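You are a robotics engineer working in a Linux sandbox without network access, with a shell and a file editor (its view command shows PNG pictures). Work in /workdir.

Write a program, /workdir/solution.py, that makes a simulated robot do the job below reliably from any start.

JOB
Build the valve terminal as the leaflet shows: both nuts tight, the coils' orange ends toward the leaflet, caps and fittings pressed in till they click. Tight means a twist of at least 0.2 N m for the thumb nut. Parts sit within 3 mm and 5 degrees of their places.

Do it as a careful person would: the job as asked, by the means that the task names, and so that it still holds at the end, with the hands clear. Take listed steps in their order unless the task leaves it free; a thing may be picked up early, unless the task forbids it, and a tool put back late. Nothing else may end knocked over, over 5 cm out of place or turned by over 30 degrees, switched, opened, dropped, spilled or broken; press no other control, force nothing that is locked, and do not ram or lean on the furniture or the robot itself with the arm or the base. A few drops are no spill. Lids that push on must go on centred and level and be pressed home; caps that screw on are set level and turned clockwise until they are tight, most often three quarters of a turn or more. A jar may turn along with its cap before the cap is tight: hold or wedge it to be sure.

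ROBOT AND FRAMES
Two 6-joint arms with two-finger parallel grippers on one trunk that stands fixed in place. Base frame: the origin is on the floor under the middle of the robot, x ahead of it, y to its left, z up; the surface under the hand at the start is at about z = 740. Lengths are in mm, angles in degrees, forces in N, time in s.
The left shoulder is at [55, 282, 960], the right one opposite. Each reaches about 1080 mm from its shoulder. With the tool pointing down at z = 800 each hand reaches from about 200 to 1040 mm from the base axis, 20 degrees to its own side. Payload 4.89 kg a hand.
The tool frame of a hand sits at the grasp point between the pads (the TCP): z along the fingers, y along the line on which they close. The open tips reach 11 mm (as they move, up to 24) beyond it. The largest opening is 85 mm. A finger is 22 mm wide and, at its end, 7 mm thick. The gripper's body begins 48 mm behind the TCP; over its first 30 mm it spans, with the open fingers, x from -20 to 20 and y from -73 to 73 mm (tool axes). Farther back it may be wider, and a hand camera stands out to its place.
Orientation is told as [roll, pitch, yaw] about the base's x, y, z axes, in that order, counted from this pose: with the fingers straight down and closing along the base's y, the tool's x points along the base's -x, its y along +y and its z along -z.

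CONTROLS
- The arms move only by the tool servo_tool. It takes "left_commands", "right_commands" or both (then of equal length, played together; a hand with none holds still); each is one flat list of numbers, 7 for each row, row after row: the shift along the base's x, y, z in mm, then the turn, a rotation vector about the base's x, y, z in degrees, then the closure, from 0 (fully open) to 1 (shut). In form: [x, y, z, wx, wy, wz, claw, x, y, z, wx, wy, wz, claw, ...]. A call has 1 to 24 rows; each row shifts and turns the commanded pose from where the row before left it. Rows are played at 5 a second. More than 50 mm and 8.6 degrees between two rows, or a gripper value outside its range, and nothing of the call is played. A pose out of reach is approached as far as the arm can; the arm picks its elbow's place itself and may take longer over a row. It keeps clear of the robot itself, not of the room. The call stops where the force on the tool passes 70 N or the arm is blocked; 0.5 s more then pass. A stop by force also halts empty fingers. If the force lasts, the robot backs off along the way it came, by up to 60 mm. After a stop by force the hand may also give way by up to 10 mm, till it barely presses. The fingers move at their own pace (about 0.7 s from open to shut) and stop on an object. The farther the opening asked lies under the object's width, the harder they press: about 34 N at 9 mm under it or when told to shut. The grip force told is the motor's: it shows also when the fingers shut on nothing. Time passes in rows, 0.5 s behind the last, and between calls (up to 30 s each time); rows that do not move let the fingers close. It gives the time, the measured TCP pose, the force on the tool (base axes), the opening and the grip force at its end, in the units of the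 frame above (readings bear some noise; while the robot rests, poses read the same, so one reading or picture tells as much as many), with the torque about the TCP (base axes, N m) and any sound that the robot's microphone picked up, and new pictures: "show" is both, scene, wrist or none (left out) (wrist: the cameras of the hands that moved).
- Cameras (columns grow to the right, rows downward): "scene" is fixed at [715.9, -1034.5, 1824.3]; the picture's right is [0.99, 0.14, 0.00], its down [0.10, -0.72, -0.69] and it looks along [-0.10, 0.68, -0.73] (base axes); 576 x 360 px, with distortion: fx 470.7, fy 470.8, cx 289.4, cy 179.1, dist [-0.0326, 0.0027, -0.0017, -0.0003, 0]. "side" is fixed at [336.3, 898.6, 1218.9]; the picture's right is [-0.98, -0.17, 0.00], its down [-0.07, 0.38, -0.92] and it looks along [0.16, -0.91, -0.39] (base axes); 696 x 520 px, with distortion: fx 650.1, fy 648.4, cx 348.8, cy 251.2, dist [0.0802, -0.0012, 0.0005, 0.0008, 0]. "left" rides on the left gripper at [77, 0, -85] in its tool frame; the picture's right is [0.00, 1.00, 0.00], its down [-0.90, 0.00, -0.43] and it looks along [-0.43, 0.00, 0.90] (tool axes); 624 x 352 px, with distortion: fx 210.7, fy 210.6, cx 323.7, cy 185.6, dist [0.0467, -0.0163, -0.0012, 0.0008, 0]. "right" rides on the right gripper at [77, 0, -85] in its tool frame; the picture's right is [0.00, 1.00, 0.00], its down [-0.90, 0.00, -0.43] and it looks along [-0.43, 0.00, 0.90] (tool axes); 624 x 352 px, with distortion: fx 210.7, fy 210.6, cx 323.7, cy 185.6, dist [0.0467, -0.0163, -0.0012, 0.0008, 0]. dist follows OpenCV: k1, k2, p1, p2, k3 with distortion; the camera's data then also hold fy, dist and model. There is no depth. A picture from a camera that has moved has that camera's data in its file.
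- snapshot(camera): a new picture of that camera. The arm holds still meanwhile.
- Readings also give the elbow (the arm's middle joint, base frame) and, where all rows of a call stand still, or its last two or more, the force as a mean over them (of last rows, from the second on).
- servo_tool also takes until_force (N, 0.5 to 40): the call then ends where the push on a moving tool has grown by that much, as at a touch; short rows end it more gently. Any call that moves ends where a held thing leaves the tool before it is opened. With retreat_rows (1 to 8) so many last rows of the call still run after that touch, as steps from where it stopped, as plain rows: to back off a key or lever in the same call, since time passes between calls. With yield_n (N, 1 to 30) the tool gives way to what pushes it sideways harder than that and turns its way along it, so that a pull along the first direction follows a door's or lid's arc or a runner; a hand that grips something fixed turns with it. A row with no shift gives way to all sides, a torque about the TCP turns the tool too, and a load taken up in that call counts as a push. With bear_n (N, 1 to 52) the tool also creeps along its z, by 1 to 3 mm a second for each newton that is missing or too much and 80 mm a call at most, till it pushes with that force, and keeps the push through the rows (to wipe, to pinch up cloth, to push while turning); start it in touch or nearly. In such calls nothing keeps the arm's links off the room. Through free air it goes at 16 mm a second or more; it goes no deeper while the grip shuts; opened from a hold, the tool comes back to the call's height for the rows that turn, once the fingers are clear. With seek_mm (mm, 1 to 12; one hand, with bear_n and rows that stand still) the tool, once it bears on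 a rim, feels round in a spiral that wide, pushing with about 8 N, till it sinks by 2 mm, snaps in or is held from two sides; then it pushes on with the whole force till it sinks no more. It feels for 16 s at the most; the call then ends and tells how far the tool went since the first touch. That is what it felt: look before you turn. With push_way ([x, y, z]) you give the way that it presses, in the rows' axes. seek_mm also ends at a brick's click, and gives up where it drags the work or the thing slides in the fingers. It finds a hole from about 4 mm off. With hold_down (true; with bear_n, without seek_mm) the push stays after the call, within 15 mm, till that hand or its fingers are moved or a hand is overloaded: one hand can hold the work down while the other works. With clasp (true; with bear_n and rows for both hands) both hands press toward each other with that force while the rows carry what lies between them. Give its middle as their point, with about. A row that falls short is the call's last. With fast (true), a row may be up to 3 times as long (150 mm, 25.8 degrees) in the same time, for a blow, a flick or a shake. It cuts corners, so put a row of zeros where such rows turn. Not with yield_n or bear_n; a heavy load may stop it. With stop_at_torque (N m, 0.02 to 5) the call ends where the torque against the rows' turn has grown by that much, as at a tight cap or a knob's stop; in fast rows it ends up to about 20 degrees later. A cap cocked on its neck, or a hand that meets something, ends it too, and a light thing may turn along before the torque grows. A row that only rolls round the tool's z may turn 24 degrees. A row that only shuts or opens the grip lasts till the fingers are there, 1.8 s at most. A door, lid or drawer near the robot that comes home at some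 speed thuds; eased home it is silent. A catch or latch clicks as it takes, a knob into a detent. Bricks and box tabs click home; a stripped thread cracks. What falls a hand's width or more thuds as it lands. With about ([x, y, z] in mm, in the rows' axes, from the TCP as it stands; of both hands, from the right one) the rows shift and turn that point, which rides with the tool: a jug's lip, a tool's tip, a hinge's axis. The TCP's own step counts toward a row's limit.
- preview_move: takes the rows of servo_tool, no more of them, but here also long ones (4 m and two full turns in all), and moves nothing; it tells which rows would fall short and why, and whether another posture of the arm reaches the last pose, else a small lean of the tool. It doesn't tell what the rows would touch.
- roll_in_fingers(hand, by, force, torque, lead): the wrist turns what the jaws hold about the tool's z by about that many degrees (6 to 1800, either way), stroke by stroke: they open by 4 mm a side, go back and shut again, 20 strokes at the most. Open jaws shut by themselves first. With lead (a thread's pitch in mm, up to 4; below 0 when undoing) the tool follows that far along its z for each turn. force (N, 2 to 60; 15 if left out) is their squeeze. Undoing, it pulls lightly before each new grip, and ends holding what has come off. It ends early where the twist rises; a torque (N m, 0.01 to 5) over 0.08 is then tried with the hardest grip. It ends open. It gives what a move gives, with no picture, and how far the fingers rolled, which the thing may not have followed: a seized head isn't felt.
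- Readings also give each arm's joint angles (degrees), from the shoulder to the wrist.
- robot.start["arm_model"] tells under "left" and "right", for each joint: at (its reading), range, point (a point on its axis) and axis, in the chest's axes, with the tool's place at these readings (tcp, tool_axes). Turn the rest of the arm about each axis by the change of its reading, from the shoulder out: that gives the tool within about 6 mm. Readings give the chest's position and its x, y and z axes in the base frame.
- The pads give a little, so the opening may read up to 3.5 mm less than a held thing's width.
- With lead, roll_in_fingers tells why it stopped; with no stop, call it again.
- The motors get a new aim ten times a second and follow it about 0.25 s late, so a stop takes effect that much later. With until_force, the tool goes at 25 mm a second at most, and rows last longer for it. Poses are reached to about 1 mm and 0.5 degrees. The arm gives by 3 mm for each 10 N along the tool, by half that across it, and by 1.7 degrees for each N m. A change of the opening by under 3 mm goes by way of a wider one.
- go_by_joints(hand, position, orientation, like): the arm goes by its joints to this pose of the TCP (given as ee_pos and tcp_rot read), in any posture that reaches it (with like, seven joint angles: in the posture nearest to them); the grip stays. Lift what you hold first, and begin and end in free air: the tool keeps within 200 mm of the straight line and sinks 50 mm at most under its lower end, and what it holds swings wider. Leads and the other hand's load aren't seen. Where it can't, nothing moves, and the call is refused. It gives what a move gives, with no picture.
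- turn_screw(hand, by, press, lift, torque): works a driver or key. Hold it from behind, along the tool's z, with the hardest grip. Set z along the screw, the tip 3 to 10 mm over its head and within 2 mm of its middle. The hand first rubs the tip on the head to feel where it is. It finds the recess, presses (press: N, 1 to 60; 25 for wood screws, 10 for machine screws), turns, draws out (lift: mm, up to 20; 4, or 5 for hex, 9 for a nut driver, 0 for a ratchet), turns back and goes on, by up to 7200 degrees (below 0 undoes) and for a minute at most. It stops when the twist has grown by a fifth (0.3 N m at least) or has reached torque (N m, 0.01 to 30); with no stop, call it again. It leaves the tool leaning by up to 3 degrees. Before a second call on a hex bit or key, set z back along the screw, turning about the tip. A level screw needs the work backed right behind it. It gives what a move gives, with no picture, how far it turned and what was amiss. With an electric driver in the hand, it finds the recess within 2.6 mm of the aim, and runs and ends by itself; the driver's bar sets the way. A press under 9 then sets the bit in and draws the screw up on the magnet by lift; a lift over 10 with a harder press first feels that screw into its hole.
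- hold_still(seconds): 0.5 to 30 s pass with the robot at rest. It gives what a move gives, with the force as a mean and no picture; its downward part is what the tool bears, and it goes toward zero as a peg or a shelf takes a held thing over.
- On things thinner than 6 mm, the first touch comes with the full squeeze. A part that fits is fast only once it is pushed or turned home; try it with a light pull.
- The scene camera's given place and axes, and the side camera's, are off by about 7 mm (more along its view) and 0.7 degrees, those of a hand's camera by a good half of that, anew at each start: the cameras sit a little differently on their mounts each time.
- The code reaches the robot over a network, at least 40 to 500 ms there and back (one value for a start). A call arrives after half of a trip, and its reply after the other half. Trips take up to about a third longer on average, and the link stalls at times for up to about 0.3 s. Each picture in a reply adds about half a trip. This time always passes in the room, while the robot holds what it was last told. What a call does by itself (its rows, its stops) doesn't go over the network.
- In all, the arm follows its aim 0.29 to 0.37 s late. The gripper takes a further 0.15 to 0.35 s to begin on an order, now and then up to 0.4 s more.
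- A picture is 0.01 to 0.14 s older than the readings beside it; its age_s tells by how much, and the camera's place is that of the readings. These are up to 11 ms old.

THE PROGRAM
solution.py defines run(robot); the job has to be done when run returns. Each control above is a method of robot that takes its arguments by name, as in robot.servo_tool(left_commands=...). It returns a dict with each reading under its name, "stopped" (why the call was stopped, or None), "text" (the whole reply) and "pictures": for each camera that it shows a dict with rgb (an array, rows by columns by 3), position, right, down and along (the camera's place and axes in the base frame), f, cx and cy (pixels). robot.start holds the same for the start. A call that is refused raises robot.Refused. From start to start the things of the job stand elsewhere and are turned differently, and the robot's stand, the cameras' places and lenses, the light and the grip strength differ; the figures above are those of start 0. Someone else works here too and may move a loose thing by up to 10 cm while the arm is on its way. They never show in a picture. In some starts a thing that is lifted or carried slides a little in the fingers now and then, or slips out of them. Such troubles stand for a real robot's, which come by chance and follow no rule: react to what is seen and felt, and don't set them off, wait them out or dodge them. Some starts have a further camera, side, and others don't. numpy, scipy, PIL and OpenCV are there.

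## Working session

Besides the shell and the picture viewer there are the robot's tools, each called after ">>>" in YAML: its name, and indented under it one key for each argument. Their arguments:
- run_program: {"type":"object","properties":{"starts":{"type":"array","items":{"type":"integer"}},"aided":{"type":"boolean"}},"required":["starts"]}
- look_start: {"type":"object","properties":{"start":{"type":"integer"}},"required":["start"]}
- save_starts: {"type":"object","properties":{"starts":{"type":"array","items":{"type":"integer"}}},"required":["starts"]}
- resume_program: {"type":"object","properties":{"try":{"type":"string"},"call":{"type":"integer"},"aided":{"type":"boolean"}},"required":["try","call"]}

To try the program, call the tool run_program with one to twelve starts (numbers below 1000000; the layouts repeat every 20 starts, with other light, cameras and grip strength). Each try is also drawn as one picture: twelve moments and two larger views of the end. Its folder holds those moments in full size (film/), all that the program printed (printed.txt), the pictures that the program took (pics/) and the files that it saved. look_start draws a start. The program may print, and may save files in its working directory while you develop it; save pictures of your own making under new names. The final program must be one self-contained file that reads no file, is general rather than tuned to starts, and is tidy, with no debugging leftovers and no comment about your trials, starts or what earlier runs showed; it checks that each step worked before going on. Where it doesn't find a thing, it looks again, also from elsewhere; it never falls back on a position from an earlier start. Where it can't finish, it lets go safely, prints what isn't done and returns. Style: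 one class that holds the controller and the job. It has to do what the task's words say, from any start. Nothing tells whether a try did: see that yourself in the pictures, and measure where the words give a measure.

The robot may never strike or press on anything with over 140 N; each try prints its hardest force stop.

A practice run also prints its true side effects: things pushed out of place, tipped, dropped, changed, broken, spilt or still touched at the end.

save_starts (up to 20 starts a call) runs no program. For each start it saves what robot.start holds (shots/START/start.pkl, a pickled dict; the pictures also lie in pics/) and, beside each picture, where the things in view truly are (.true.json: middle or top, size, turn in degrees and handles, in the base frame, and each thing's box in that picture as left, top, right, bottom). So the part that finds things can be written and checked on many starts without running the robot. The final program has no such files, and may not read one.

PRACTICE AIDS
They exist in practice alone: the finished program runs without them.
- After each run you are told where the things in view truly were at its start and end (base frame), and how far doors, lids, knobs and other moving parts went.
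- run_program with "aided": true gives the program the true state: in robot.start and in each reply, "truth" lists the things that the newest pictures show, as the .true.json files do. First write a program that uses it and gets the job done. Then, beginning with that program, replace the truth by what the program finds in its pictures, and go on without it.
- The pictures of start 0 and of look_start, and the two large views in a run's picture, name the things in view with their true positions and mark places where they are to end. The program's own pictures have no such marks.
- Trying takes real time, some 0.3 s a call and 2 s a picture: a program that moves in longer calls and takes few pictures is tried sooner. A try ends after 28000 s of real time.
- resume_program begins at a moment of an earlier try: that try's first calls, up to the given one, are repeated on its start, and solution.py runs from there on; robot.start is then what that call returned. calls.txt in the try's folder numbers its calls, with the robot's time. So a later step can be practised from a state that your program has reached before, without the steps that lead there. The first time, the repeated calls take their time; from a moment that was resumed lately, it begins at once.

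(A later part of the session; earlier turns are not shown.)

```bash
cd /workdir; cat src/e_find.py
```

```text
    # Finding things

    def things(self, skip=None):
        """Models and poses of all that stands in the work area."""
        placed = [(part.kind, part.pose) for part in self.parts if part is not skip and part.pose is not None]
        return [(MODELS[kind], pose) for kind, pose in [*self.fixtures.items(), *placed]]

    def screens(self, place, skip=None, within=110):
        """The things that may hide a part at this place."""
        return [(model, pose) for model, pose in self.things(skip) if np.ptp(model.corners[:, 2]) > 12 and
                norm((place - apply(pose, np.clip(apply(inv(pose), place), model.corners.min(0), model.corners.max(0))))[:2]) < within]

    def best_views(self, views, place, count=4, others=()):
        """The nearest views that show a place."""
        around = place + 9 * np.vstack([np.eye(3), -np.eye(3)[:2]])

        def worth(view):
            eye = view.pose[:3, 3]
            seen = shown(view, project(view, around))
            for other in others:
                met = cast(*other, eye, unit(around - eye)).min(1)
                seen &= met > norm(around - eye, axis=1) - 8
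            return seen.mean() ** 2 * (seen.mean() > 0.3) / norm(place - eye)
        ranked = sorted(((worth(view), index) for index, view in enumerate(views)), reverse=True)
        return [views[index] for value, index in ranked[:count] if value > 0]

    def evidence(self, views, paints, area, heights):
        """For each paint and height, a map of how well the views agree that this paint is there."""
        xs, ys = np.arange(area[0], area[1], 2.5), np.arange(area[2], area[3], 2.5)
        maps = NS(xs=xs, ys=ys, heights=heights, paints={paint: [] for paint in paints})
        for height in heights:
            points = np.stack(np.broadcast_arrays(xs[:, None], ys, self.table + height), -1)
            total, sums = np.zeros(points.shape[:2]), {paint: np.zeros(points.shape[:2]) for paint in paints}
            for view in views:
                eye, pixels = view.pose[:3, 3], project(view, points)
                distance = norm(points - eye, axis=2)
                seen = shown(view, pixels) & (distance < 520)
                if 'leaflet' in self.fixtures:
                    seen[seen] = cast(MODELS['leaflet'], self.fixtures['leaflet'], eye, unit(points[seen] - eye))[:, 0] > distance[seen]
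                if seen.any():
                    colours, weight = sample(view.image, pixels)[seen][None], (250 / distance[seen]) ** 4
                    total[seen] += weight
                    for paint in paints:
                        sums[paint][seen] += weight * likeness(colours, PAINTS[paint])[0]
            for paint in paints:
                maps.paints[paint].append((sums[paint] / (total + 0.03)).astype(np.float32))
        return maps

    def key_paint(self, kind, solid):
        return 'dull brass' if kind == 'nut' else MODELS[kind].paints[solid]

    def seeds(self, maps, kind, solid, count):
        """Places (and turns, if it is long) where one solid of a thing may be."""
        _, low, high = MODELS[kind].solids[solid]
        length, width, _ = np.ptp(np.vstack([low, high]), axis=0) / 2.5
        found = []
        for yaw in np.arange(0, 180, 15 if length < 50 else 5) if length > 1.5 * width or length > 40 else [None]:
            span = np.arange(-int(length * 0.6 + 6), int(length * 0.6 + 7))
            x, y = np.moveaxis(np.stack(np.meshgrid(span, span, indexing='ij'), -1) @ turn(0, 0, yaw or 0)[:2, :2], -1, 0)
            beyond = np.maximum(abs(x) - length / 2, abs(y) - width / 2)
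            inner, outer = beyond < -0.3, (beyond > 1) & (beyond < 4)
            kernel = (inner / inner.sum() - 0.6 * outer / outer.sum()).astype(np.float32)
            for height, layer in zip(maps.heights, maps.paints[self.key_paint(kind, solid)]):
                response = cv2.filter2D(layer, -1, kernel, borderType=cv2.BORDER_CONSTANT)
                for i, j in np.argwhere((response > 0.15) & (response >= cv2.dilate(response, np.ones((9, 9))))):
                    found.append((response[i, j], np.array([maps.xs[i], maps.ys[j], self.table + height]), yaw))
        kept = []
        for _, place, yaw in sorted(found, key=lambda seed: -seed[0]):
            if len(kept) < count and all(norm((place - other)[:2]) > 10 + length / 2 for other, _ in kept):
                kept.append((place, yaw))
        return kept

    def guesses(self, kind, solid, place, yaw):
        """For each side that a thing can rest on, poses that put one of its solids at a place, at that height or on the table."""
        sets = []
        for rest in restings(kind):
            if yaw is None:
                yaws = [0] if kind in ROUND and abs(rest[2, 2]) > 0.5 else np.arange(0, 360, 20)
            else:
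                yaws = yaw + np.arange(0, 360, 90)
            turns = [turn(0, 0, angle) @ rest for angle in yaws]
            poses = np.array([frame(place - rotation @ MODELS[kind].middles[solid], rotation) for rotation in turns])
            resting = poses.copy()
            resting[:, 2, 3] += self.table - lowest(kind, poses)
            sets.append(resting if kind in FURNITURE else np.concatenate([resting, poses[lowest(kind, poses) > self.table]]))
        return sets

    def climb(self, views, kind, pose, spread, rounds=4, count=90):
        """Improves a pose by trying random ones around it, nearer each round."""
        for index in range(rounds):
            steps = self.random.normal(size=(count, 6)) * spread * 0.7 ** index * self.random.random((count, 1))
            steps[0] = 0
            centre, poses = middle(kind, pose), np.tile(np.eye(4), (count, 1, 1))
            poses[:, :3, :3] = Rotation.from_rotvec(steps[:, 3:], degrees=True).as_matrix() @ pose[:3, :3]
            poses[:, :3, 3] = centre + steps[:, :3] - poses[:, :3, :3] @ MODELS[kind].middles[0]
            poses[:, 2, 3] += np.maximum(self.table - lowest(kind, poses), 0)
            scores = resemblance(views, MODELS[kind], poses)
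            pose = poses[scores.argmax()]
        return pose, scores.max()

    def settle(self, views, kind, pose, others=()):
        """Fits a pose to the edges; a thing that rests level is set exactly level. Gives the pose and its merit."""
        model = MODELS[kind]
        merit = lambda trial, share: resemblance(views, model, trial[None], others)[0] * (0.35 + share)
        if kind in FURNITURE:
            pose, quality = fit(views, model, pose, [8, 8, 0.01, 0.001, 0.001, 4], others, (8, 5, 3, 2))
            return pose, merit(pose, quality)
        free, quality = fit(views, model, pose, [4, 4, 3, 6, 6, 8], others)
        options = [(merit(free, quality), free)]
        rest = max((rest[2] for rest in restings(kind)), key=lambda up: up @ free[2, :3])
        if kind in ROUND and abs(free[2, 2]) < 0.7:
            rest = unit(free[2, :3] * [1, 1, 0])
        if rest @ free[2, :3] > np.cos(np.radians(16)):
            rotation = swing(free[:3, :3] @ rest, UP) @ free[:3, :3]
            level = frame(middle(kind, free) - rotation @ model.middles[0], rotation)
            above = lowest(kind, level) - self.table
            floors = [floor for floor in (0, TRAY_FLOOR) if abs(above - floor) < 3.5]
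            for floor in floors or [above]:
                trial, share = fit(views, model, raised(level, floor - above), [3, 3, 0.02 if floors else 3, 0.02, 0.02, 5], others, (3, 2, 1.5))
                options.append((1.06 * merit(trial, share), trial))
        value, pose = max(options, key=lambda option: option[0])
        return pose, value

    def search(self, views, kind, starts, ground=None):
        """Refines guessed poses. Gives those at which the views show a thing of this kind, the likeliest first, with their merits."""
        model, found = MODELS[kind], []
        size = np.ptp(model.corners, axis=0).max()
        spread = np.r_[np.array([5, 5, 4]) * (1 + size / 250), [min(14, 900 / size)] * 3]
        for sets in starts:
            place = apply(sets[0], model.corners.mean(0)[None])[:, 0].mean(0)
            others = self.screens(place)
            near = [view for view in views if view.pose[0, 3] > self.deck[0, 3]] if kind == 'leaflet' else self.best_views(views, place, 5, others)
            if not near:
                continue
            rough = []
            for poses in sets:
                scores = resemblance(near, model, poses)
                if scores.max() > 0.1:
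                    rough.append(self.climb(near, kind, poses[scores.argmax()], spread * [1, 1, kind not in FURNITURE, 0, 0, 1]))
            best = max([score for _, score in rough], default=0)
            rough = [pose for pose, score in rough if score > max(0.2, 0.75 * best)]
            if kind not in FURNITURE:
                rough += [self.climb(near, kind, pose, spread * 0.8)[0] for pose in rough if self.plausible(kind, pose, ground, 12)]
            for pose in rough:
                if self.plausible(kind, pose, ground, 12):
                    pose, merit = self.settle(near, kind, pose, others)
                    if self.plausible(kind, pose, ground, 5):
                        found.append((pose, merit * (1 if tilt(pose) < 30 else 0.9)))
        return sorted(found, key=lambda item: -item[1])

    def plausible(self, kind, pose, ground, doubt):
        """Whether a part at this pose would rest on something and not be sunk into it."""
        if ground is None:
            return True
        points = apply(pose, skin(kind))
        if kind in FITTINGS and tilt(pose) < 15:
            points = np.vstack([points[points[:, 2] > pose[2, 3] + STEM], pose[:3, 3] + [0, 0, STEM]])
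            if abs(pose[2, 3] - self.table - TRAY_FLOOR / 2) < doubt:
                return np.percentile(points[:, 2] - ground[self.cells(points)], 25) > -doubt
        gaps = points[:, 2] - ground[self.cells(points)]
        return np.percentile(gaps, 25) > -doubt and gaps.min() < doubt + 2

    def starts(self, maps, kind, count):
        """Guessed poses: some for each seed in the maps, and for fittings one for each hole of the rack."""
        starts = [self.guesses(kind, solid, place, yaw) for solid in KEY_SOLIDS.get(kind, (0,)) for place, yaw in self.seeds(maps, kind, solid, count)]
        if kind in FITTINGS and 'rack' in self.fixtures:
            starts += [[(self.fixtures['rack'] @ frame((*at, RACK_TOP - STEM)))[None]] for at in RACK_HOLES]
        return starts

    def find_parts(self, views):
        """Gives each loose part a pose from these views, or none."""
        loose = [part for part in self.parts if not part.seated]
        for part in loose:
            part.pose = None
        kinds = sorted({part.kind for part in loose})
        paints = {self.key_paint(kind, solid) for kind in kinds for solid in KEY_SOLIDS.get(kind, (0,))}
        maps = self.evidence(views, paints, self.bench(), (7, 16, 27, 38, 48) + ((60, 72) if len(loose) < len(self.parts) else ()))
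        ground, found = self.relief(self.things()), []
        for kind in kinds:
            count = sum(part.kind == kind for part in self.parts)
            found += [(merit, kind, pose) for pose, merit in self.search(views, kind, self.starts(maps, kind, count + 4), ground)]
        for merit, kind, pose in sorted(found, key=lambda item: -item[0]):
            free = [part for part in loose if part.kind == kind and part.pose is None]
            if free and merit > LEAST_MERIT and not any(overlap(kind, pose, part.kind, part.pose) for part in self.parts if part.pose is not None):
                free[0].pose, free[0].merit = pose, merit
        self.found = found

    def find_furniture(self, views):
        """Finds the leaflet, which stands behind the manifold, then the trays and the rack."""
        behind = [[np.array([self.deck @ frame((x, y + shift, -DECK), turn(0, 0, yaw))
                             for x in range(200, 310, 12) for shift in (-20, 0, 20) for yaw in (-6, 0, 6)])] for y in (-60, 0, 60)]
        maps, self.fixtures = None, {name: pose for name, pose in self.fixtures.items() if name not in FURNITURE}
        for kind in FURNITURE:
            if kind != 'leaflet' and maps is None:
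                maps = self.evidence(views, [MODELS[name].paints[0] for name in FURNITURE[1:]], self.bench(), (10,))
            found = self.search(views, kind, behind if kind == 'leaflet' else self.starts(maps, kind, 4))
            if found:
                self.fixtures[kind] = found[0][0]
                self.merits[kind] = found[0][1]

    def bench(self):
        """The stretch of table on which parts may lie, as base x and y limits."""
        return np.repeat(self.deck[:2, 3], 2) + [-300, 430, -560, 600]
```

```bash
cd /workdir; cat src/f_plan.py src/g_job.py
```

```text
    # Planning

    def cells(self, points):
        """The cells of the height maps under points."""
        index = np.clip((points[..., :2] - MAP_CORNER) / CELL + 0.5, 0, np.array(MAP_SIZE) - 1).astype(int)
        return index[..., 0], index[..., 1]

    def relief(self, things):
        """A map of the height of the table and of these things on it."""
        top = np.full(MAP_SIZE, self.table, np.float32)
        for model, pose in things:
            normals = model.normals @ pose[:3, :3].T
            offsets = model.offsets + normals @ pose[:3, 3] + 0.4 * (abs(normals[:, 2]) < 0.5)
            rise = np.where(abs(normals[:, 2]) < 1e-6, 1e-6, normals[:, 2])
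            for (_, low, high), first, flat in zip(model.solids, model.first, model.flat):
                if not flat:
                    faces = slice(first, first + len(low) + 2)
                    rows, columns = (slice(index.min(), index.max() + 1) for index in self.cells(apply(pose, np.vstack([low, high]))))
                    heights = (offsets[faces] - (np.moveaxis(np.mgrid[rows, columns], 0, -1) * CELL + MAP_CORNER) @ normals[faces, :2].T) / rise[faces]
                    roof, floor = heights[..., rise[faces] > 0].min(-1), heights[..., rise[faces] < 0].max(-1)
                    top[rows, columns] = np.maximum(top[rows, columns], np.where(roof >= floor, roof, 0))
        return top

    def obstacles(self, things):
        """Height maps grown by each of the margins, and one grown by the radius of the wrist."""
        top = self.relief(things)
        disc = lambda radius: cv2.getStructuringElement(cv2.MORPH_ELLIPSE, (2 * int(radius / CELL) + 1,) * 2)
        grown = [cv2.dilate(top + np.float32(1 + margin / 2 * (top > self.table + TRAY_FLOOR + 2)), disc(margin)) for margin in MARGINS]
        return NS(top=top, grown=np.stack(grown, -1), wide=cv2.dilate(top, np.ones((int(100 / CELL),) * 2)))

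    def posture(self, hand, poses):
        """The arm at tool poses: its stretch from shoulder to wrist, its last and first joint angles and the middles of its wrist's housings."""
        axis, shoulder = poses[..., :3, 2], self.shoulder[hand]
        wrist = poses[..., :3, 3] - WRIST * axis - shoulder
        pan = np.arctan2(wrist[..., 1], wrist[..., 0]) + SIDE[hand] * np.arcsin(np.minimum(WRIST_OFFSET / norm(wrist[..., :2], axis=-1), 1))
        across = np.stack([-np.sin(pan), np.cos(pan), 0 * pan], -1)
        out = unit(np.cross(axis, across))
        arm = wrist - WRIST_LINK * out + SIDE[hand] * WRIST_OFFSET * across
        roll = np.arctan2(-(poses[..., :3, 1] * out).sum(-1), -(poses[..., :3, 0] * out).sum(-1))
        housings = shoulder + np.stack([wrist, wrist - WRIST_LINK * out, arm], -2)
        return NS(stretch=norm(arm, axis=-1), roll=np.degrees(roll), pan=np.degrees(pan), housings=housings)

    def room(self, obstacles, poses, width):
        """How many of the margins the hand keeps at each pose."""
        points = apply(poses, hand_points(round(width)))
        return (points[..., 2:] > obstacles.grown[self.cells(points)]).all(1).sum(1)

    def costs(self, hand, obstacles, poses, width, rise):
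        """How awkward each tool pose is, when it is come to from that much higher; endless where it cannot be taken."""
        lean = np.degrees(np.arccos(np.clip(-poses[:, 2, 2], -1, 1)))
        arm, above = self.posture(hand, poses), self.posture(hand, raised(poses, rise))
        stretch = np.maximum(arm.stretch, above.stretch)
        cost = (lean / 22) ** 2 + (arm.roll / 130) ** 4 + abs(arm.roll) / 400 + (stretch / LONGEST) ** 2 + 2 * (stretch / LONGEST) ** 30
        usable = (lean < 58) & (stretch < LONGEST) & (arm.stretch > 230) & (abs(arm.roll) < 166)
        usable &= (arm.housings[..., 2] - 62 > obstacles.wide[self.cells(arm.housings)]).all(1)
        cost[~usable] = np.inf
        if usable.any():
            cost[usable] += np.array(MARGIN_COSTS)[self.room(obstacles, poses[usable], width + 2 * LEAST_GAP)]
        return cost

    def plan(self, part, goals, pose=None, hands=HANDS, obstacles=None):
        """The cheapest way to take a part and bring it to one of the goal poses, or None."""
        obstacles = obstacles or self.obstacles(self.things(part))
        sources = likewise(part.kind, part.pose if pose is None else pose)
        best = None
        for grasp in grasps(part.kind):
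            if best and grasp.cost + 1 >= best.cost:
                break
            picks, places = sources @ grasp.tool, goals @ grasp.tool
            if max(picks[:, 2, 2].min(), places[:, 2, 2].min()) > -0.53:
                continue
            for hand in hands:
                there = self.costs(hand, obstacles, places, grasp.width, KINDS[part.kind].lead + 10)
                if np.isfinite(there.min()):
                    here = self.costs(hand, obstacles, picks, grasp.width, LOOK_RISE) + self.misgivings(part, picks)
                    cost = grasp.cost + here.min() + there.min() + 0.2 * (hand != self.busy)
                    if cost < (best.cost if best else np.inf):
                        best = NS(cost=cost, hand=hand, grasp=grasp, pick=picks[here.argmin()], source=sources[here.argmin()],
                                  goal=goals[there.argmin()], goals=goals)
        if best:
            kept = self.room(obstacles, best.pick[None], best.grasp.width + 2 * LEAST_GAP)[0]
            best.opening = best.grasp.width + 2 * (LEAST_GAP + min(MARGINS[kept - 1] / 2, 5))
        return best

    def misgivings(self, part, picks):
        """An extra cost for picks like those that have failed on this part."""
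        return sum(4 * np.exp(-(norm(picks[:, :3, 3] - tried[:3, 3], axis=1) / 15) ** 2) * (picks[:, :3, 1] @ tried[:3, 1]) ** 8 for tried in part.failed)

    def spare_goals(self, part, rest):
        """Poses on a free stretch of table in front of the manifold in which a part can be laid down."""
        taken = (self.relief(self.things(part)) > self.table + 1).astype(np.uint8)
        free = cv2.distanceTransform(1 - taken, cv2.DIST_L2, 5) * CELL
        spots = apply(self.deck, np.mgrid[-230:-90:10, -260:261:10, -DECK:1 - DECK].reshape(3, -1).T)
        needed = np.ptp(MODELS[part.kind].corners, axis=0).max() / 2 + 55
        stretch = np.max([self.posture(hand, np.array([frame(spot, DOWN) for spot in spots])).stretch for hand in HANDS], 0)
        spot = spots[np.argmax(np.minimum(free[self.cells(spots)], needed) - np.maximum(stretch - 600, 0) / 20)]
        poses = np.array([frame(spot - turn(0, 0, yaw) @ rest @ MODELS[part.kind].middles[0], turn(0, 0, yaw) @ rest) for yaw in range(0, 360, 30)])
        poses[:, 2, 3] += self.table - lowest(part.kind, poses)
        return np.concatenate([likewise(part.kind, pose)[::12] for pose in poses]) if part.kind in ROUND else poses

    def route(self, hand, goal):
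        """Corners of a way to a tool pose that clears everything, with what the hand holds."""
        start, end = self.attitude(hand, self.tool(hand)), self.attitude(hand, goal)
        obstacles = self.obstacles(self.things())
        points = hand_points(round(max(self.width(hand), FULL_WIDTH * (1 - self.claw[hand]) if not self.load else 0)))
        if self.load and self.load.hand == hand:
            points = np.vstack([points, apply(self.load.grip, skin(self.load.part.kind))])
        corners, front = [start, end], self.deck[0, 3] + 150
        if norm(end[:2] - start[:2]) > 160 or abs(end[5] - start[5]) > 60:
            corners[1:1] = [np.r_[front, corner[1:]] for corner in (start, end) if corner[0] > front + 30]
        way = [start]
        for first, second in zip(corners, corners[1:]):
            steps = np.linspace(first, second, int(norm(second[:2] - first[:2]) / 12 + norm(second[3:] - first[3:]) / 6) + 2)
            swept = apply(np.array([self.pose_of(step) for step in steps]), points)
            needed = (obstacles.grown[self.cells(swept)] - swept[..., 2:] + steps[:, 2, None, None]).max((0, 1)) + 10
            height = needed[needed < max(needed[0], first[2], second[2]) + 60].max()
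            way += [np.r_[corner[:2], max(corner[2], height), corner[3:]] for corner in (first, second)]
        return way[1:] + [end]

    # Surveying

    def spot_manifold(self, views):
        """Matches the pattern of the four gaskets. Gives how well it agrees and the manifold's rough pose."""
        xs, ys = np.arange(250, 1050, 2.0), np.arange(-700, 700, 2.0)
        plane = np.stack(np.broadcast_arrays(xs[:, None], ys, self.table + DECK), -1)
        best = (0, None)
        for view in views:
            grey = sample(view.image.mean(2), project(view, plane))
            for yaw in range(-24, 25, 4):
                x, y = np.moveaxis(np.moveaxis(np.mgrid[-46:47:2, -112:113:2], 0, -1) @ turn(0, 0, yaw)[:2, :2], -1, 0)
                pattern = cv2.GaussianBlur(1 - np.float32((abs(x) < 40) & (abs(y) < 90) & (abs(y % 50 - 25) < 13)), (0, 0), 1)
                _, score, _, (column, row) = cv2.minMaxLoc(cv2.matchTemplate(grey, pattern, cv2.TM_CCOEFF_NORMED))
                if score > best[0]:
                    best = score, frame(plane[row + 23, column + 56], turn(0, 0, yaw))
        return best

    def set_deck(self, pose):
        self.deck, self.table = pose, pose[2, 3] - DECK
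        self.fixtures.update({'manifold': pose, 'posts': pose, 'surroundings': pose})

    def find_manifold(self):
        score, pose = self.spot_manifold([self.look(hand) for hand in HANDS])
        for hand, x, y in (('left', 560, 120), ('right', 560, -200), ('left', 720, 200), ('right', 720, -320)):
            if score > 0.8:
                break
            self.park(HANDS[hand == 'left'])
            self.set_opening(hand, 0)
            self.move(hand, frame((x, y, self.table + 300), DOWN), still=2, show=True)
            self.parked.discard(hand)
            score, pose = max((score, pose), self.spot_manifold([self.look(hand)]), key=lambda match: match[0])
        if score < 0.65:
            raise self.Trouble('the manifold is not to be seen')
        self.set_deck(pose)

    def calibrate(self, views):
        """Finds the manifold's pose and both cameras' mounts together, then their colour balance. Gives the share of edges met."""
        slack, drift = [30, 30, 6, 0.01, 0.01, 10] + [10, 10, 10, 2, 2, 2] * 2, np.zeros(18)
        for reach in (12, 9, 7, 5, 3, 2, 2, 1.5):
            rows = []
            for view in views:
                view.pose = view.wrist @ self.mount[view.hand]
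                points, pull, miss, weight = edge_misses(view, MODELS['manifold'], self.deck, reach, [(MODELS['posts'], self.deck)])
                mounts = [-levers(view.pose, points, pull) * (hand == view.hand) for hand in HANDS]
                rows.append((np.hstack([levers(self.deck, points, pull), *mounts]), miss, weight))
            step, _ = robust_step(*map(np.concatenate, zip(*rows)), reach / 5, slack, drift)
            drift += step
            self.set_deck(self.deck @ twist(step[:6]))
            self.mount = {hand: self.mount[hand] @ twist(part) for hand, part in zip(HANDS, step[6:].reshape(2, 6))}
        for hand in HANDS:
            pixels = np.vstack([view.rgb[view.open > 0][::7] for view in views if view.hand == hand]).astype(float)
            bluish = np.log((pixels[:, 2] + 4) / (pixels[:, 0] + 4))
            self.balance[hand] = np.float32(TABLE_COLOUR / np.median(pixels[(bluish > 0.04) & (bluish < 0.7) & (pixels[:, 1] > 50)], 0))
        for view in views:
            self.develop(view)
        return min(fit([view for view in views if view.hand == hand][:4], MODELS['manifold'], self.deck, [0.01] * 6,
                       [(MODELS['posts'], self.deck)], (1.5,))[1] for hand in HANDS)

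    def sweep(self, jitter):
        """Views of the manifold from all round and of the whole bench, by both hands."""
        views = []
        for hand in sorted(HANDS, key=lambda hand: hand != self.busy):
            side, shift = SIDE[hand], self.random.uniform(-jitter, jitter, 3) * [1, 1, 0]
            for yaw, lean in ((0, 22), (80, 15), (125, 0), (-90, -20)):
                views.append(self.look_at(hand, self.deck[:3, 3] + shift, yaw * side, (0, lean), 220))
            for x, y, lean in ((60, 120, 0), (190, 290, -12), (190, 410, -12), (10, 390, 0), (-175, 370, 0), (-175, 125, 0)):
                rotation = turn(0, lean, 0) @ DOWN
                views.append(self.look_from(hand, frame(self.deck[:3, 3] + shift + [x, y * side, 235] - rotation @ LENS, rotation)))
        return views

    def circle(self, place):
        """Views of one place from three sides."""
        hand = min(HANDS, key=lambda hand: norm(place - self.shoulder[hand]))
        yaws = (0, 60, -60) if place[0] > self.deck[0, 3] + 150 else (0, 100, -100)
        return [self.look_at(hand, np.r_[place[:2], self.table + 15], yaw, (0, 0), 230) for yaw in yaws]

    def survey(self, near=None):
        """Finds the furniture and all loose parts anew; where one is missing, looks again from elsewhere."""
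        views = [] if near is None else self.circle(near)
        for jitter in (0, 50, 70):
            views += self.sweep(jitter)
            if not self.calibrated:
                if self.calibrate(views) < 0.5:
                    continue
                self.calibrated = True
            for part in self.parts:
                part.pose = part.pose if part.seated else None
            self.find_furniture(views)
            self.find_parts(views)
            if all(part.pose is not None for part in self.parts):
                return
        raise self.Trouble('not found: ' + ', '.join(part.kind for part in self.parts if part.pose is None))

    def confirm(self, view, part):
        """Checks in a close view that a part lies where it is believed to, and refines its pose."""
        model, others = MODELS[part.kind], self.screens(part.pose[:3, 3], part)
        if not self.best_views([view], middle(part.kind, part.pose), others=others):
            return None
        resting = abs(part.pose[2, :3]).max() > 0.9999 or abs(part.pose[2, 2]) < 0.01
        slack = [3, 3, 0.05, 0.05, 0.05, 4] if resting else [1.5, 1.5, 0.3, 1, 1, 2]
        pose, quality = fit([view], model, part.pose, slack, others, (6, 4, 3, 2, 1.5))
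        merit = resemblance([view], model, pose[None], others)[0] * (0.35 + quality)
        self.note('confirm', part.kind, round(merit, 2), round(quality, 2), (pose - part.pose)[:3, 3].round(1))
        if merit < 0.3:
            return False
        part.pose = pose
        return True

    def note(self, *items):
        pass

    # Handling

    def take(self, part, plan):
        """Picks a part up as planned, after a last look at it. Gives the plan that was followed."""
        hand = plan.hand
        for _ in range(3):
            self.set_opening(hand, plan.opening)
            above = raised(plan.pick, LOOK_RISE)
            self.travel(hand, above, still=2, show=True)
            view = self.look(hand)
            self.stale = middle(part.kind, part.pose)
< truncated 44 characters >alse:
                raise self.Trouble(f'the {part.kind} is not where it was')
            for other in self.parts:
                if other is not part and not other.seated and norm(middle(other.kind, other.pose) - self.stale) < 70:
                    if self.confirm(view, other) is False:
                        raise self.Trouble(f'the {other.kind} is not where it was')
            sources = likewise(part.kind, part.pose)
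            source = sources[np.argmax((sources[:, :3, :3] * plan.source[:3, :3]).sum((1, 2)))]
            if self.room(self.obstacles(self.things(part)), (source @ plan.grasp.tool)[None], plan.opening)[0] > 0:
                break
            plan = self.plan(part, plan.goals)
            if not plan:
                raise self.Trouble(f'there is no room to grip the {part.kind}')
            hand = plan.hand
        pick = source @ plan.grasp.tool
        entry = apply(source, MODELS[part.kind].solids[0][2])[:, 2].max() - apply(pick, hand_points(round(plan.opening)))[:, 2].min() + 6
        touched = self.lower(hand, raised(pick, np.clip(entry, 15, 45)))
        if not touched:
            self.trim(hand, raised(pick, np.clip(entry, 15, 45)), 0.9)
            touched = self.lower(hand, pick)
        if touched and self.tool(hand)[2, 3] > pick[2, 3] + 2:
            part.failed.append(pick)
            self.lift(hand, 60)
            raise self.Trouble(f'the fingers met something at the {part.kind}')
        if not touched:
            self.trim(hand, pick, 0.8)
        grip = inv(plan.grasp.tool)
        grip[[0, 2], 3] += (apply(inv(self.tool(hand)), middle(part.kind, source)) - middle(part.kind, grip))[[0, 2]] * [1, 1]
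        self.open_to(hand, 0)
        self.note('gripped', part.kind, self.width(hand), plan.grasp.width)
        if not -5 < self.width(hand) - plan.grasp.width < 2.5:
            part.failed.append(pick)
            self.open_to(hand, plan.opening)
            self.lift(hand, 60)
            raise self.Trouble(f'the fingers did not close on the {part.kind}')
        self.load, part.pose, self.stale = NS(hand=hand, part=part, grip=grip, width=self.width(hand), opening=plan.grasp.width), None, None
        self.lift(hand, 25, step=8, still=0)
        return plan

    def check_grip(self):
        """Sees where the held part sits in the fingers; it may have slid or swung between the pads."""
        load = self.load
        view, kind = self.look(load.hand), load.part.kind
        model, pose = MODELS[kind], view.tool @ load.grip
        axes = frame(middle(kind, pose), view.tool[:3, :3])
        merit = lambda trial, share: resemblance([view], model, trial[None])[0] * (0.35 + share)
        kept = fit([view], model, pose, [0.7, 0.2, 0.15, 0.05, 0.3, 0.1], axes=axes)
        steps = self.random.normal(size=(400, 6)) * [4, 0, 4, 0, 9, 0] * self.random.random((400, 1))
        trials = np.array([axes @ twist(step) @ inv(axes) @ pose for step in steps])
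        starts = [pose, *trials[np.argsort(-resemblance([view], model, trials))[:4]]]
        slid = max((fit([view], model, start, [3, 0.2, 3, 0.05, 6, 0.1], axes=axes) for start in starts), key=lambda option: merit(*option))
        self.note('in hand', kind, *[(round(merit(*o), 2), round(o[1], 2), (inv(axes) @ o[0] @ inv(pose) @ axes)[:3, 3].round(1), rotvec((inv(axes) @ o[0] @ inv(pose) @ axes)[:3, :3]).round(1)) for o in (kept, slid)])
        load.grip = inv(view.tool) @ (slid if merit(*slid) > 1.12 * merit(*kept) else kept)[0]

    def hover(self, goal, goals, height):
        """Brings the held part over its goal, by what a look at it shows. Gives the goal, which may be another of the same worth."""
        load = self.load
        self.travel(load.hand, raised(goal, height + 5) @ inv(load.grip), still=2, show=True)
        self.check_grip()
        costs = self.costs(load.hand, self.obstacles(self.things()), goals @ inv(load.grip), load.opening, height)
        present = np.argmin(norm(goals - goal, axis=(1, 2)))
        if not np.isfinite(costs[present]) and np.isfinite(costs.min()):
            goal = goals[costs.argmin()]
            self.travel(load.hand, raised(goal, height + 5) @ inv(load.grip))
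        self.trim(load.hand, raised(goal, height) @ inv(load.grip))
        return goal

    def let_go(self):
        """Opens the fingers and rises. The part is then believed to be where it was held. Gives a view of it."""
        load, self.load = self.load, None
        load.part.pose = self.tool(load.hand) @ load.grip
        self.open_to(load.hand, load.opening + 2 * LEAST_GAP + 2)
        self.lift(load.hand, 20, step=7, still=0)
        self.lift(load.hand, 40, step=20, still=2, show=True)
        return self.look(load.hand)

    def gap(self, goal):
        """How far the held part still is above its goal."""
        return (self.tool(self.load.hand) @ self.load.grip - goal)[2, 3]

    def press(self, hand, force, **options):
        """Pushes straight down with a force, then eases off."""
        self.servo(hand, [[0] * 6] * 4, bear_n=force, push_way=[0, 0, -1], **options)

    def insert(self, plan):
        """Lowers the held part onto its seat; where it is caught on the way, feels for the hole, or lifts it and aims again."""
        load, goal = self.load, plan.goal
        hand, kind = load.hand, load.part.kind
        resting = NUT_TRAVEL if kind == 'nut' else 0
        home = lambda: self.gap(goal) < resting + 1.8 or KINDS[kind].clicks and 'snap' in self.heard
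        for attempt in range(3):
            goal, self.heard = self.hover(goal, plan.goals, KINDS[kind].lead), ''
            self.lower(hand, raised(goal, resting - 3) @ inv(load.grip), force=4, step=2.5)
            self.note('lowered', kind, round(self.gap(goal), 1), self.heard)
            for _ in range(3):
                if not home():
                    self.press(hand, 16 if KINDS[kind].clicks else 10, seek_mm=2.5 + attempt)
                    self.note('sought', kind, round(self.gap(goal), 1), self.heard)
            if home():
                break
            self.lift(hand, KINDS[kind].lead + 5 - self.gap(goal), step=6)
        else:
            raise self.Trouble(f'the {kind} does not go onto its seat')
        if KINDS[kind].clicks and 'snap' not in self.heard:
            self.press(hand, 25)
            self.note('pressed', kind, round(self.gap(goal), 1), self.heard)
        part = load.part
        view = self.let_go()
        part.pose, part.clicked = raised(goal, resting), 'snap' in self.heard
        self.note('seated', kind, self.inspect([view], part))
        part.seated, part.goal = True, goal

    def inspect(self, views, part):
        """How well a seated part is seen, and how far above its seat."""
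        model, others = MODELS[part.kind], self.screens(part.pose[:3, 3], part)
        pose, quality = fit(views, model, part.pose, [0.3, 0.3, 4, 0.1, 0.1, 1], others)
        return round(resemblance(views, model, pose[None], others)[0] * (0.35 + quality), 2), round(pose[2, 3] - part.pose[2, 3], 1)

    def tighten(self, part):
        """Runs a nut down its stud till the twist rises."""
        poses = likewise('nut', part.pose) @ frame((0, 0, 31), DOWN)
        obstacles = self.obstacles(self.things(part))
        costs = np.array([self.costs(hand, obstacles, poses, 30, 30) - 0.5 * (hand == self.busy) for hand in HANDS])
        index, which = np.unravel_index(costs.argmin(), costs.shape)
        hand, pose = HANDS[index], poses[which]
        self.set_opening(hand, 36)
        self.travel(hand, raised(pose, 20))
        self.trim(hand, raised(pose, 20))
        self.lower(hand, pose)
        self.trim(hand, pose)
        for _ in range(6):
            self.reply = self.robot.roll_in_fingers(hand=hand, by=1080, lead=1, torque=NUT_TORQUE)
            if 'rose' in self.reply['text']:
                break
        self.note('tightened', (self.tool(hand) - pose)[:3, 3].round(1))
        self.set_opening(hand, self.width(hand))
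        part.pose = part.goal
        self.lift(hand, 60, still=2, show=True)
        self.note('nut', self.inspect([self.look(hand)], part))

    def lay_aside(self, part):
        """Lays a part on free table, nearer to upright if it is not. Gives whether that could be planned."""
        rests = sorted(restings(part.kind), key=lambda rest: -rest[2, 2])
        if part.kind in FITTINGS and tilt(part.pose) > 30:
            rests = rests[1:2] + rests[:1]
        for rest in rests[:-1] or rests:
            plan = self.plan(part, self.spare_goals(part, rest))
            if plan:
                self.set_down(self.take(part, plan))
                return True
        return False

    def set_down(self, plan):
        load = self.load
        goal = self.hover(plan.goal, plan.goals, 12)
        self.lower(load.hand, raised(goal, -4) @ inv(load.grip), force=2, step=1.5)
        view = self.let_go()
        load.part.pose, load.part.failed, self.stale = goal, [], goal[:3, 3]
        if not self.confirm(view, load.part):
            raise self.Trouble(f'the {load.part.kind} did not stay as it was put')
        self.stale = None

    def drag(self, part, goals):
        """Slides a part, with shut finger tips on its top, to where it can be gripped. Gives whether there is such a place."""
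        obstacles = self.obstacles(self.things(part))
        fixed = self.relief([(MODELS[name], pose) for name, pose in self.fixtures.items()])
        standing = self.relief([(MODELS[other.kind], other.pose) for other in self.parts if other is not part and (other.seated or other.kind in FITTINGS)])
        points = apply(part.pose, skin(part.kind))
        points, top = points[points[:, 2] < points[:, 2].min() + 12], apply(part.pose, np.vstack(MODELS[part.kind].solids[0][1:]))[:, 2].max()
        options = []
        for distance, bearing in product((8, 14, 20, 26, 32, 40, 55), range(0, 360, 30)):
            shift = turn(0, 0, bearing)[:, 0] * distance
            swept = points + np.linspace(0.3, 1, 12)[:, None, None] * shift
            blocked = [(ground[self.cells(swept)] > swept[..., 2] + 2).any() for ground in (fixed, standing, obstacles.top)]
            if not blocked[0]:
                options.append((distance / 15 + 8 * blocked[1] + 3 * blocked[2], shift))
        best = None
        for cost, shift in sorted(options, key=lambda option: option[0]):
            if best and cost + 4 > best[0]:
                break
            plan = self.plan(part, goals, frame(shift) @ part.pose, obstacles=obstacles)
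            pushes = np.array([frame([*middle(part.kind, part.pose)[:2], top + tip_reach(0)], turn(0, 0, yaw) @ DOWN) for yaw in range(-180, 180, 15)])
            for hand in HANDS if plan else ():
                costs = sum(self.costs(hand, obstacles, frame(share * shift) @ pushes, -2 * LEAST_GAP, 30) for share in (0, 0.5, 1)) / 6
                if cost + plan.cost + costs.min() < (best[0] if best else np.inf):
                    best = cost + plan.cost + costs.min(), hand, pushes[costs.argmin()], shift
        if not best:
            return False
        _, hand, push, shift = best
        self.note('drag', part.kind, hand, shift.round())
        self.set_opening(hand, 0)
        self.travel(hand, raised(push, 15))
        self.trim(hand, raised(push, 15), 0.8)
        self.lower(hand, raised(push, -5), force=4, step=2.5)
        count = int(norm(shift) / 3) + 1
        self.servo(hand, [[0] * 6] * 3 + [[*(shift + unit(shift)) / count, 0, 0, 0]] * count, bear_n=8)
        self.lift(hand, 30)
        views = self.circle(middle(part.kind, part.pose) + shift)
        self.stale, start, part.pose = middle(part.kind, part.pose), part.pose, None
        found = self.search(views, part.kind, [[np.array([frame(share * shift) @ start for share in np.linspace(0, 1.1, 12)])]], obstacles.top)
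        if not found or found[0][1] < LEAST_MERIT:
            raise self.Trouble(f'the {part.kind} is not where it was slid to')
        part.pose, self.stale = found[0][0], None
        return True

    # The job

    def do_step(self, kind, seat):
        """Brings one part of a kind to its seat, by way of a better place if it cannot be brought directly."""
        goals = likewise(kind, self.deck @ seat)
        for _ in range(5):
            loose = [part for part in self.parts if part.kind == kind and not part.seated]
            plans = [(plan, part) for part in loose for plan in [self.plan(part, goals)] if plan]
            plan, part = min(plans, key=lambda item: item[0].cost) if plans else (None, loose[0])
            self.note('plan', kind, plan and (plan.hand, round(plan.cost, 1), plan.pick[:3, 3].round(), self.attitude(plan.hand, plan.pick)[3:].round(), self.attitude(plan.hand, plan.goal @ plan.grasp.tool)[3:].round(), plan.opening))
            if plan and not (kind == 'bar' and plan.cost > 8 and not part.failed and not getattr(part, 'dragged', False)):
                self.insert(self.take(part, plan))
                if kind == 'nut':
                    self.tighten(part)
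                return
            part.dragged = True
            if not (kind == 'bar' and self.drag(part, goals) or plan or self.lay_aside(part) or self.drag(part, goals)):
                break
        raise self.Trouble(f'no way was found to grip the {kind}')

    def recover(self):
        """Frees the hand after a trouble and finds everything anew."""
        near = self.stale if self.stale is not None else self.tool(self.busy)[:3, 3]
        if self.load:
            load = self.load
            self.lift(load.hand, 40)
            goals = np.concatenate([self.spare_goals(load.part, rest) for rest in restings(load.part.kind)])
            costs = self.costs(load.hand, self.obstacles(self.things()), goals @ inv(load.grip), load.opening, 30) + 5 * (1 - goals[:, 2, 2])
            self.set_down(NS(goal=goals[costs.argmin()], goals=goals))
        else:
            self.lift(self.busy, 40)
            self.survey(near)
        self.stale = None

    def build(self):
        self.find_manifold()
        self.survey()
        troubles = 0
        while self.steps:
            try:
                if self.upset:
                    self.recover()
                    self.upset = False
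                self.do_step(*self.steps[0])
                self.steps.pop(0)
            except self.Trouble as trouble:
                print(f'Trouble: {trouble}.')
                troubles, self.upset = troubles + 1, True
                if troubles > 8:
                    raise

    def run(self):
        try:
            self.build()
        except (self.Trouble, self.robot.Refused) as trouble:
            print(f'Giving up: {trouble}.')
        if self.load:
            self.let_go()
        for hand in HANDS:
            self.park(hand)
        print('Not done: ' + ', '.join(kind for kind, _ in self.steps) + '.' if self.steps else 'The valve terminal is built.')


def run(robot):
    ValveTerminal(robot).run()
```

```bash
cd /workdir; cat dev/build.py dev/hook.py dev/eng.py dev/t6.py dev/det.sh dev/t7.py dev/t8.py; ls tmp | head -80; ls runs
```

```text
import sys, glob
s = ''.join(open(f).read() for f in sorted(glob.glob('/workdir/src/*.py')))
if sys.argv[1:] == ['dev']: s += open('/workdir/dev/hook.py').read()
open('/workdir/solution.py', 'w').write(s); compile(s, 'solution.py', 'exec'); print(len(s.split('\n')), 'lines')


import pickle, time, traceback
np.set_printoptions(suppress=True, linewidth=200, precision=2, legacy='1.25')
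class Logged:
    def __init__(self, robot):
        self.r = robot; self.start = robot.start; self.Refused = robot.Refused; self.log = open('log.txt', 'w'); self.dump = open('replies.pkl', 'wb'); self.n = 0; self.t0 = time.time()
        pickle.dump(robot.start, self.dump)
    def __getattr__(self, name):
        def call(**kw):
            r = getattr(self.r, name)(**kw); self.n += 1
            small = dict(r); small['pictures'] = {c: dict(p, rgb=cv2.imencode('.png', p['rgb'])[1]) for c, p in (r.get('pictures') or {}).items()}
            pickle.dump((name, kw, small), self.dump); self.dump.flush()
            h = kw.get('hand') or ('left' if 'left_commands' in kw else 'right')
            extra = [x for x in r['text'].split('\n') if not x.startswith(('left', 'right', 'chest', 'clock', 'picture'))]
            if name != 'snapshot':
                print(f'    #{self.n} {r["clock"]:.0f}s', h[0], name[:5], len(kw.get(h + '_commands', [])) // 7, {k: v for k, v in kw.items() if 'comm' not in k} or '', r[h + '_ee_pos'], r[h + '_tcp_rot'], 'F', r[h + '_force'], 'w', r[h + '_grip_width'], extra or '', file=self.log, flush=True)
            return r
        return call
def run(robot):
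    L = Logged(robot); job = ValveTerminal(L)
    job.note = lambda *a: print(f'[{L.n} {time.time() - L.t0:.0f}]', *a, file=L.log, flush=True)
    globals()['print'], plain = (lambda *a, **k: (plain(*a, **k), k or job.note('PRINT', *a))), __import__('builtins').print
    survey = job.survey
    def logged_survey(*a):
        try: survey(*a)
        finally: job.note('survey', job.deck[:3, 3], {k: round(v, 2) for k, v in job.merits.items()}, *[(p.kind[:5], round(p.merit, 2), p.pose[:3, 3].round(), round(tilt(p.pose))) for p in job.parts if p.pose is not None and not p.seated])
    job.survey = logged_survey
    try: job.run()
    except Exception: job.note(traceback.format_exc()); raise
import sys, pickle, glob, json, time, os
sys.path.insert(0,'/workdir/tmp')
from mont import mont
src=''.join(open(f).read() for f in sorted(glob.glob('/workdir/src/*.py')))
fn=f'/tmp/engsrc{os.getpid()}.py'; open(fn,'w').write(src); exec(compile(src,fn,'exec'))
np.set_printoptions(suppress=True,linewidth=200,precision=2,legacy='1.25')
NAME={'blue solenoid valve':'blue valve','white solenoid valve':'white valve','solenoid coil':'coil','clamp bar':'bar','red coil cap':'cap','thumb nut':'nut','exhaust silencer':'silencer'}
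def true_pose(t):
    k=NAME[t['name']]; T=frame([*t['centre'][:2],t['foot_top_z'][0]],turn(0,0,t['yaw']+(0 if k=='bar' else 90)))
    return k,T@frame([6 if 'valve' in k else -6.3 if k=='coil' else 0,0,0])
def ready(s):
    d = pickle.load(open(sorted(glob.glob(f'/workdir/runs/*_start{s}/survey.pkl'))[-1], 'rb'))
    j=ValveTerminal(NS(start=d['log'][0]['read'])); V=[]; truth={}
    for l in d['log']:
        j.reply=dict(l['read'],pictures={l['hand']:l['pic']}); V.append(j.look(l['hand']))
        for t in l['truth'] or []: truth[(t['name'], *np.round(np.array(t['centre']) / 3))] = t
    j.set_deck(frame(d['M'])); j.q=j.calibrate(V)
    return j,V,list(truth.values())
def draw(v, items, scale=3):
    im = cv2.resize(v.rgb[:, :, ::-1], None, fx=scale, fy=scale, interpolation=cv2.INTER_CUBIC)
    for m, T in items:
        for p in (outline(v, m, T)[1] + .5) * scale - .5: im[int(round(p[1])), int(round(p[0]))] = (0, 255, 0)
    return im
def crop(v,m,T,size=36,scale=5,lines=True):
    c=project(v,apply(T,m.corners)).mean(0); g=np.stack(np.meshgrid(*[np.arange(-size*scale//2,size*scale//2)/scale]*2),-1)+c
    im=np.clip(255*(np.clip(cv2.remap(v.image,g[...,0].astype('f4'),g[...,1].astype('f4'),cv2.INTER_CUBIC),0,255)/255)**.75,0,255).astype(np.uint8)[:,:,::-1].copy()
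    if lines:
        for p in ((outline(v,m,T,gap=1.)[1]-c+size/2)*scale).round().astype(int):
            if (p>=0).all() and (p<size*scale).all(): im[p[1],p[0]]=(0,255,0)
    return im
ALL=(0,1,2,6,9,10,12,13,14,17,19)
exec(open('dev/eng.py').read())
for s in map(int,sys.argv[1:]):
    j,V,truth=ready(s); M=j.deck; t0=time.time(); j.find_furniture(V); t1=time.time(); j.find_parts(V)
    print(s,'cal %.2f'%j.q,M[:3,3],*['%s %.2f'%(k[:4],j.merits[k]) for k in FURNITURE],'t %.0f %.0f'%(t1-t0,time.time()-t1))
    pickle.dump((j.fixtures,j.parts),open(f'tmp/det_{s}.pkl','wb'))
    for k in KINDS:
        line=[]
        for p in j.parts:
            if p.kind!=k: continue
            if p.pose is None: line.append('MISSING'); continue
            T=p.pose; e=[norm((middle(k,T)-middle(k,true_pose(t)[1]))[:2])+abs(T[2,3]-t['foot_top_z'][0])+(0 if k in ROUND else abs(wrap((heading(T)-heading(true_pose(t)[1]))*(2 if k=='bar' else 1)))/2) for t in truth if NAME[t['name']]==k]
            line.append('%.2f'%p.merit+('' if (e and min(e)<2.5 or k in FITTINGS) and tilt(T)<.1 and abs(T[2,3]-742)<3 else '(%d,%d,%.0f t%.0f)'%(*T[:3,3],tilt(T))))
        rest=[(m,T) for m,kk,T in j.found if kk==k and not any(p.pose is not None and overlap(k,T,p.kind,p.pose) for p in j.parts)]
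        if rest: m,T=max(rest,key=lambda a:a[0]); line.append('/%.2f'%m+('(%d,%d,%.0f t%.0f)'%(*T[:3,3],tilt(T)) if m>.3 else ''))
        print('  '+k[:4],*line,end=';')
    print()
export OMP_NUM_THREADS=1 OPENBLAS_NUM_THREADS=1; (python3 dev/t6.py 0 1 2 6 9 10 > tmp/o1 2>&1 & python3 dev/t6.py 12 13 14 17 19 > tmp/o2 2>&1; wait); cat tmp/o1 tmp/o2
exec(open('dev/eng.py').read())
import warnings
D={s:ready(s) for s in (0,2,9,12,13,14,19)}
F={s:pickle.load(open(f'tmp/fur_{s}.pkl','rb')) for s in D}
def tune(name,build,p,free,starts,nv=5,poses=None):
    P={s:(poses[s] if poses else frame([*F[s][name][:2,3],D[s][0].table],turn(0,0,heading(F[s][name])))) for s in starts}
    p=np.array(p,float)
    for reach in (5,4,3,2,2,1.5):
        m=build(*p); rows=[]
        for k,s in enumerate(starts):
            j,V,_=D[s]
            for v in j.best_views(V,apply(P[s],m.middles[0]*[1,1,0]+[0,0,10]),nv):
                pts,pull,miss,w=edge_misses(v,m,P[s],reach,[(MODELS['manifold'],j.deck)])
                if not len(pts): continue
                L=apply(inv(P[s]),pts); A,B=m.corners[m.ends[:,0]],m.corners[m.ends[:,1]]
                t=np.clip(((L[:,None]-A)*(B-A)).sum(2)/((B-A)**2).sum(1),0,1); e=norm(A+t[...,None]*(B-A)-L[:,None],axis=2).argmin(1); t=t[np.arange(len(e)),e][:,None]
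                J=np.zeros((len(pts),len(p)+6*len(starts))); J[:,len(p)+6*k:len(p)+6*k+6]=levers(P[s],pts,pull)
                for i in range(len(p)):
                    dC=(build(*(p+np.eye(len(p))[i]*.01)).corners-m.corners)*100
                    J[:,i]=(((dC[m.ends[e,0]]*(1-t)+dC[m.ends[e,1]]*t)@P[s][:3,:3].T)*pull).sum(1)
                rows.append((J,miss,w))
        J,miss,w=map(np.concatenate,zip(*rows)); sl=np.r_[free,[5,5,.001,.001,.001,3]*len(starts)]
        x,q=robust_step(J,miss,w,reach/4,sl,np.zeros(len(sl))); p+=x[:len(p)]
        for k,s in enumerate(starts): P[s]=P[s]@twist(x[len(p)+6*k:len(p)+6*k+6])
    print(name,p,'q %.2f'%q); return P
if __name__=='__main__':
    R={s:D[s][0].deck@frame([175,-305,-DECK],turn(0,0,90)) for s in D}
    for h in (14,18,22,26): tune('rack',lambda a,b,h,x1,y1,x2,x3:shape(box('beige',-a,a,-b,b,0,h),*[spot('hole',4,h,at) for at in ((x1,y1),(x1,-y1),(x2,0),(x3,0))]),[75,37,h,55,20,8,-45],[5]*7,(0,2,9,14,19),poses=R)
    for n,pa,d,st in (('long tray','light',(370,85),(2,9,12,13)),('dark tray','dark',(260,150),(2,9,12,13)),('yellow tray','yellow',(160,150),(0,2,9,12,13))):
        for h in (7,11): tune(n,lambda a,b,h:tray(pa,a,b,h),[*d,h],[5]*3,st)
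    def leaf(w,x,z,b,z0):
        ring = np.array([[0, z0], [x, z], [b, 0]], float)
        return shape(('paper', np.insert(ring, 1, -w, axis=1), np.insert(ring, 1, w, axis=1)))
    tune('leaflet',leaf,[210,148,257,190,0],[5,5,.01,5,.01],(0,2,9,12,13,14,19),10)
exec(open('dev/eng.py').read())
def crop(v,m,T,size=36,scale=5,lines=True):
    c=project(v,apply(T,m.corners)).mean(0); g=np.stack(np.meshgrid(*[np.arange(-size*scale//2,size*scale//2)/scale]*2),-1)+c
    im=np.clip(255*(np.clip(cv2.remap(v.image,g[...,0].astype('f4'),g[...,1].astype('f4'),cv2.INTER_CUBIC),0,255)/255)**.75,0,255).astype(np.uint8)[:,:,::-1].copy()
    if lines:
        for p in ((outline(v,m,T,gap=1.)[1]-c+size/2)*scale).round().astype(int):
            if (p>=0).all() and (p<size*scale).all(): im[p[1],p[0]]=(0,255,0)
    return im
if __name__=='__main__':
    ims=[]
    j,V,truth=ready(1)
    for t in truth:
        k,T=true_pose(t)
        if 'valve' in k: ims+=[crop(v,MODELS[k],T,120,2) for v in j.best_views(V,T[:3,3],2)]
    for s,at in ((0,(579,-382)),(6,(588,-333)),(0,(384,-253)),(0,(636,-249))):
        j,V,truth=ready(s); t=min(truth,key=lambda t:norm(np.array(t['centre'][:2])-at)); k,T=true_pose(t)
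        ims+=[crop(v,MODELS[k],T,60,4) for v in j.best_views(V,T[:3,3],4)]
    mont(ims,'tmp/a.png',8)
a.png
b.png
cal0.pkl
cal1.pkl
cal_0.pkl
cal_1.pkl
cal_10.pkl
cal_12.pkl
cal_13.pkl
cal_14.pkl
cal_17.pkl
cal_19.pkl
cal_2.pkl
cal_6.pkl
cal_9.pkl
col.pkl
det_0.pkl
det_1.pkl
det_10.pkl
det_12.pkl
det_13.pkl
det_14.pkl
det_17.pkl
det_19.pkl
det_2.pkl
det_6.pkl
det_9.pkl
engsrc.py
fix0.pkl
fix1.pkl
fur_0.pkl
fur_1.pkl
fur_10.pkl
fur_12.pkl
fur_13.pkl
fur_14.pkl
fur_17.pkl
fur_19.pkl
fur_2.pkl
fur_6.pkl
fur_9.pkl
man.pkl
mont.py
o1
o2
002_start8
003_start0
004_start0
005_start0
006_start0
007_start0
008_start0
009_start0
010_start0
010_start1
010_start2
011_start1
011_start10
011_start12
011_start13
011_start14
011_start17
011_start19
011_start2
011_start6
011_start9
```

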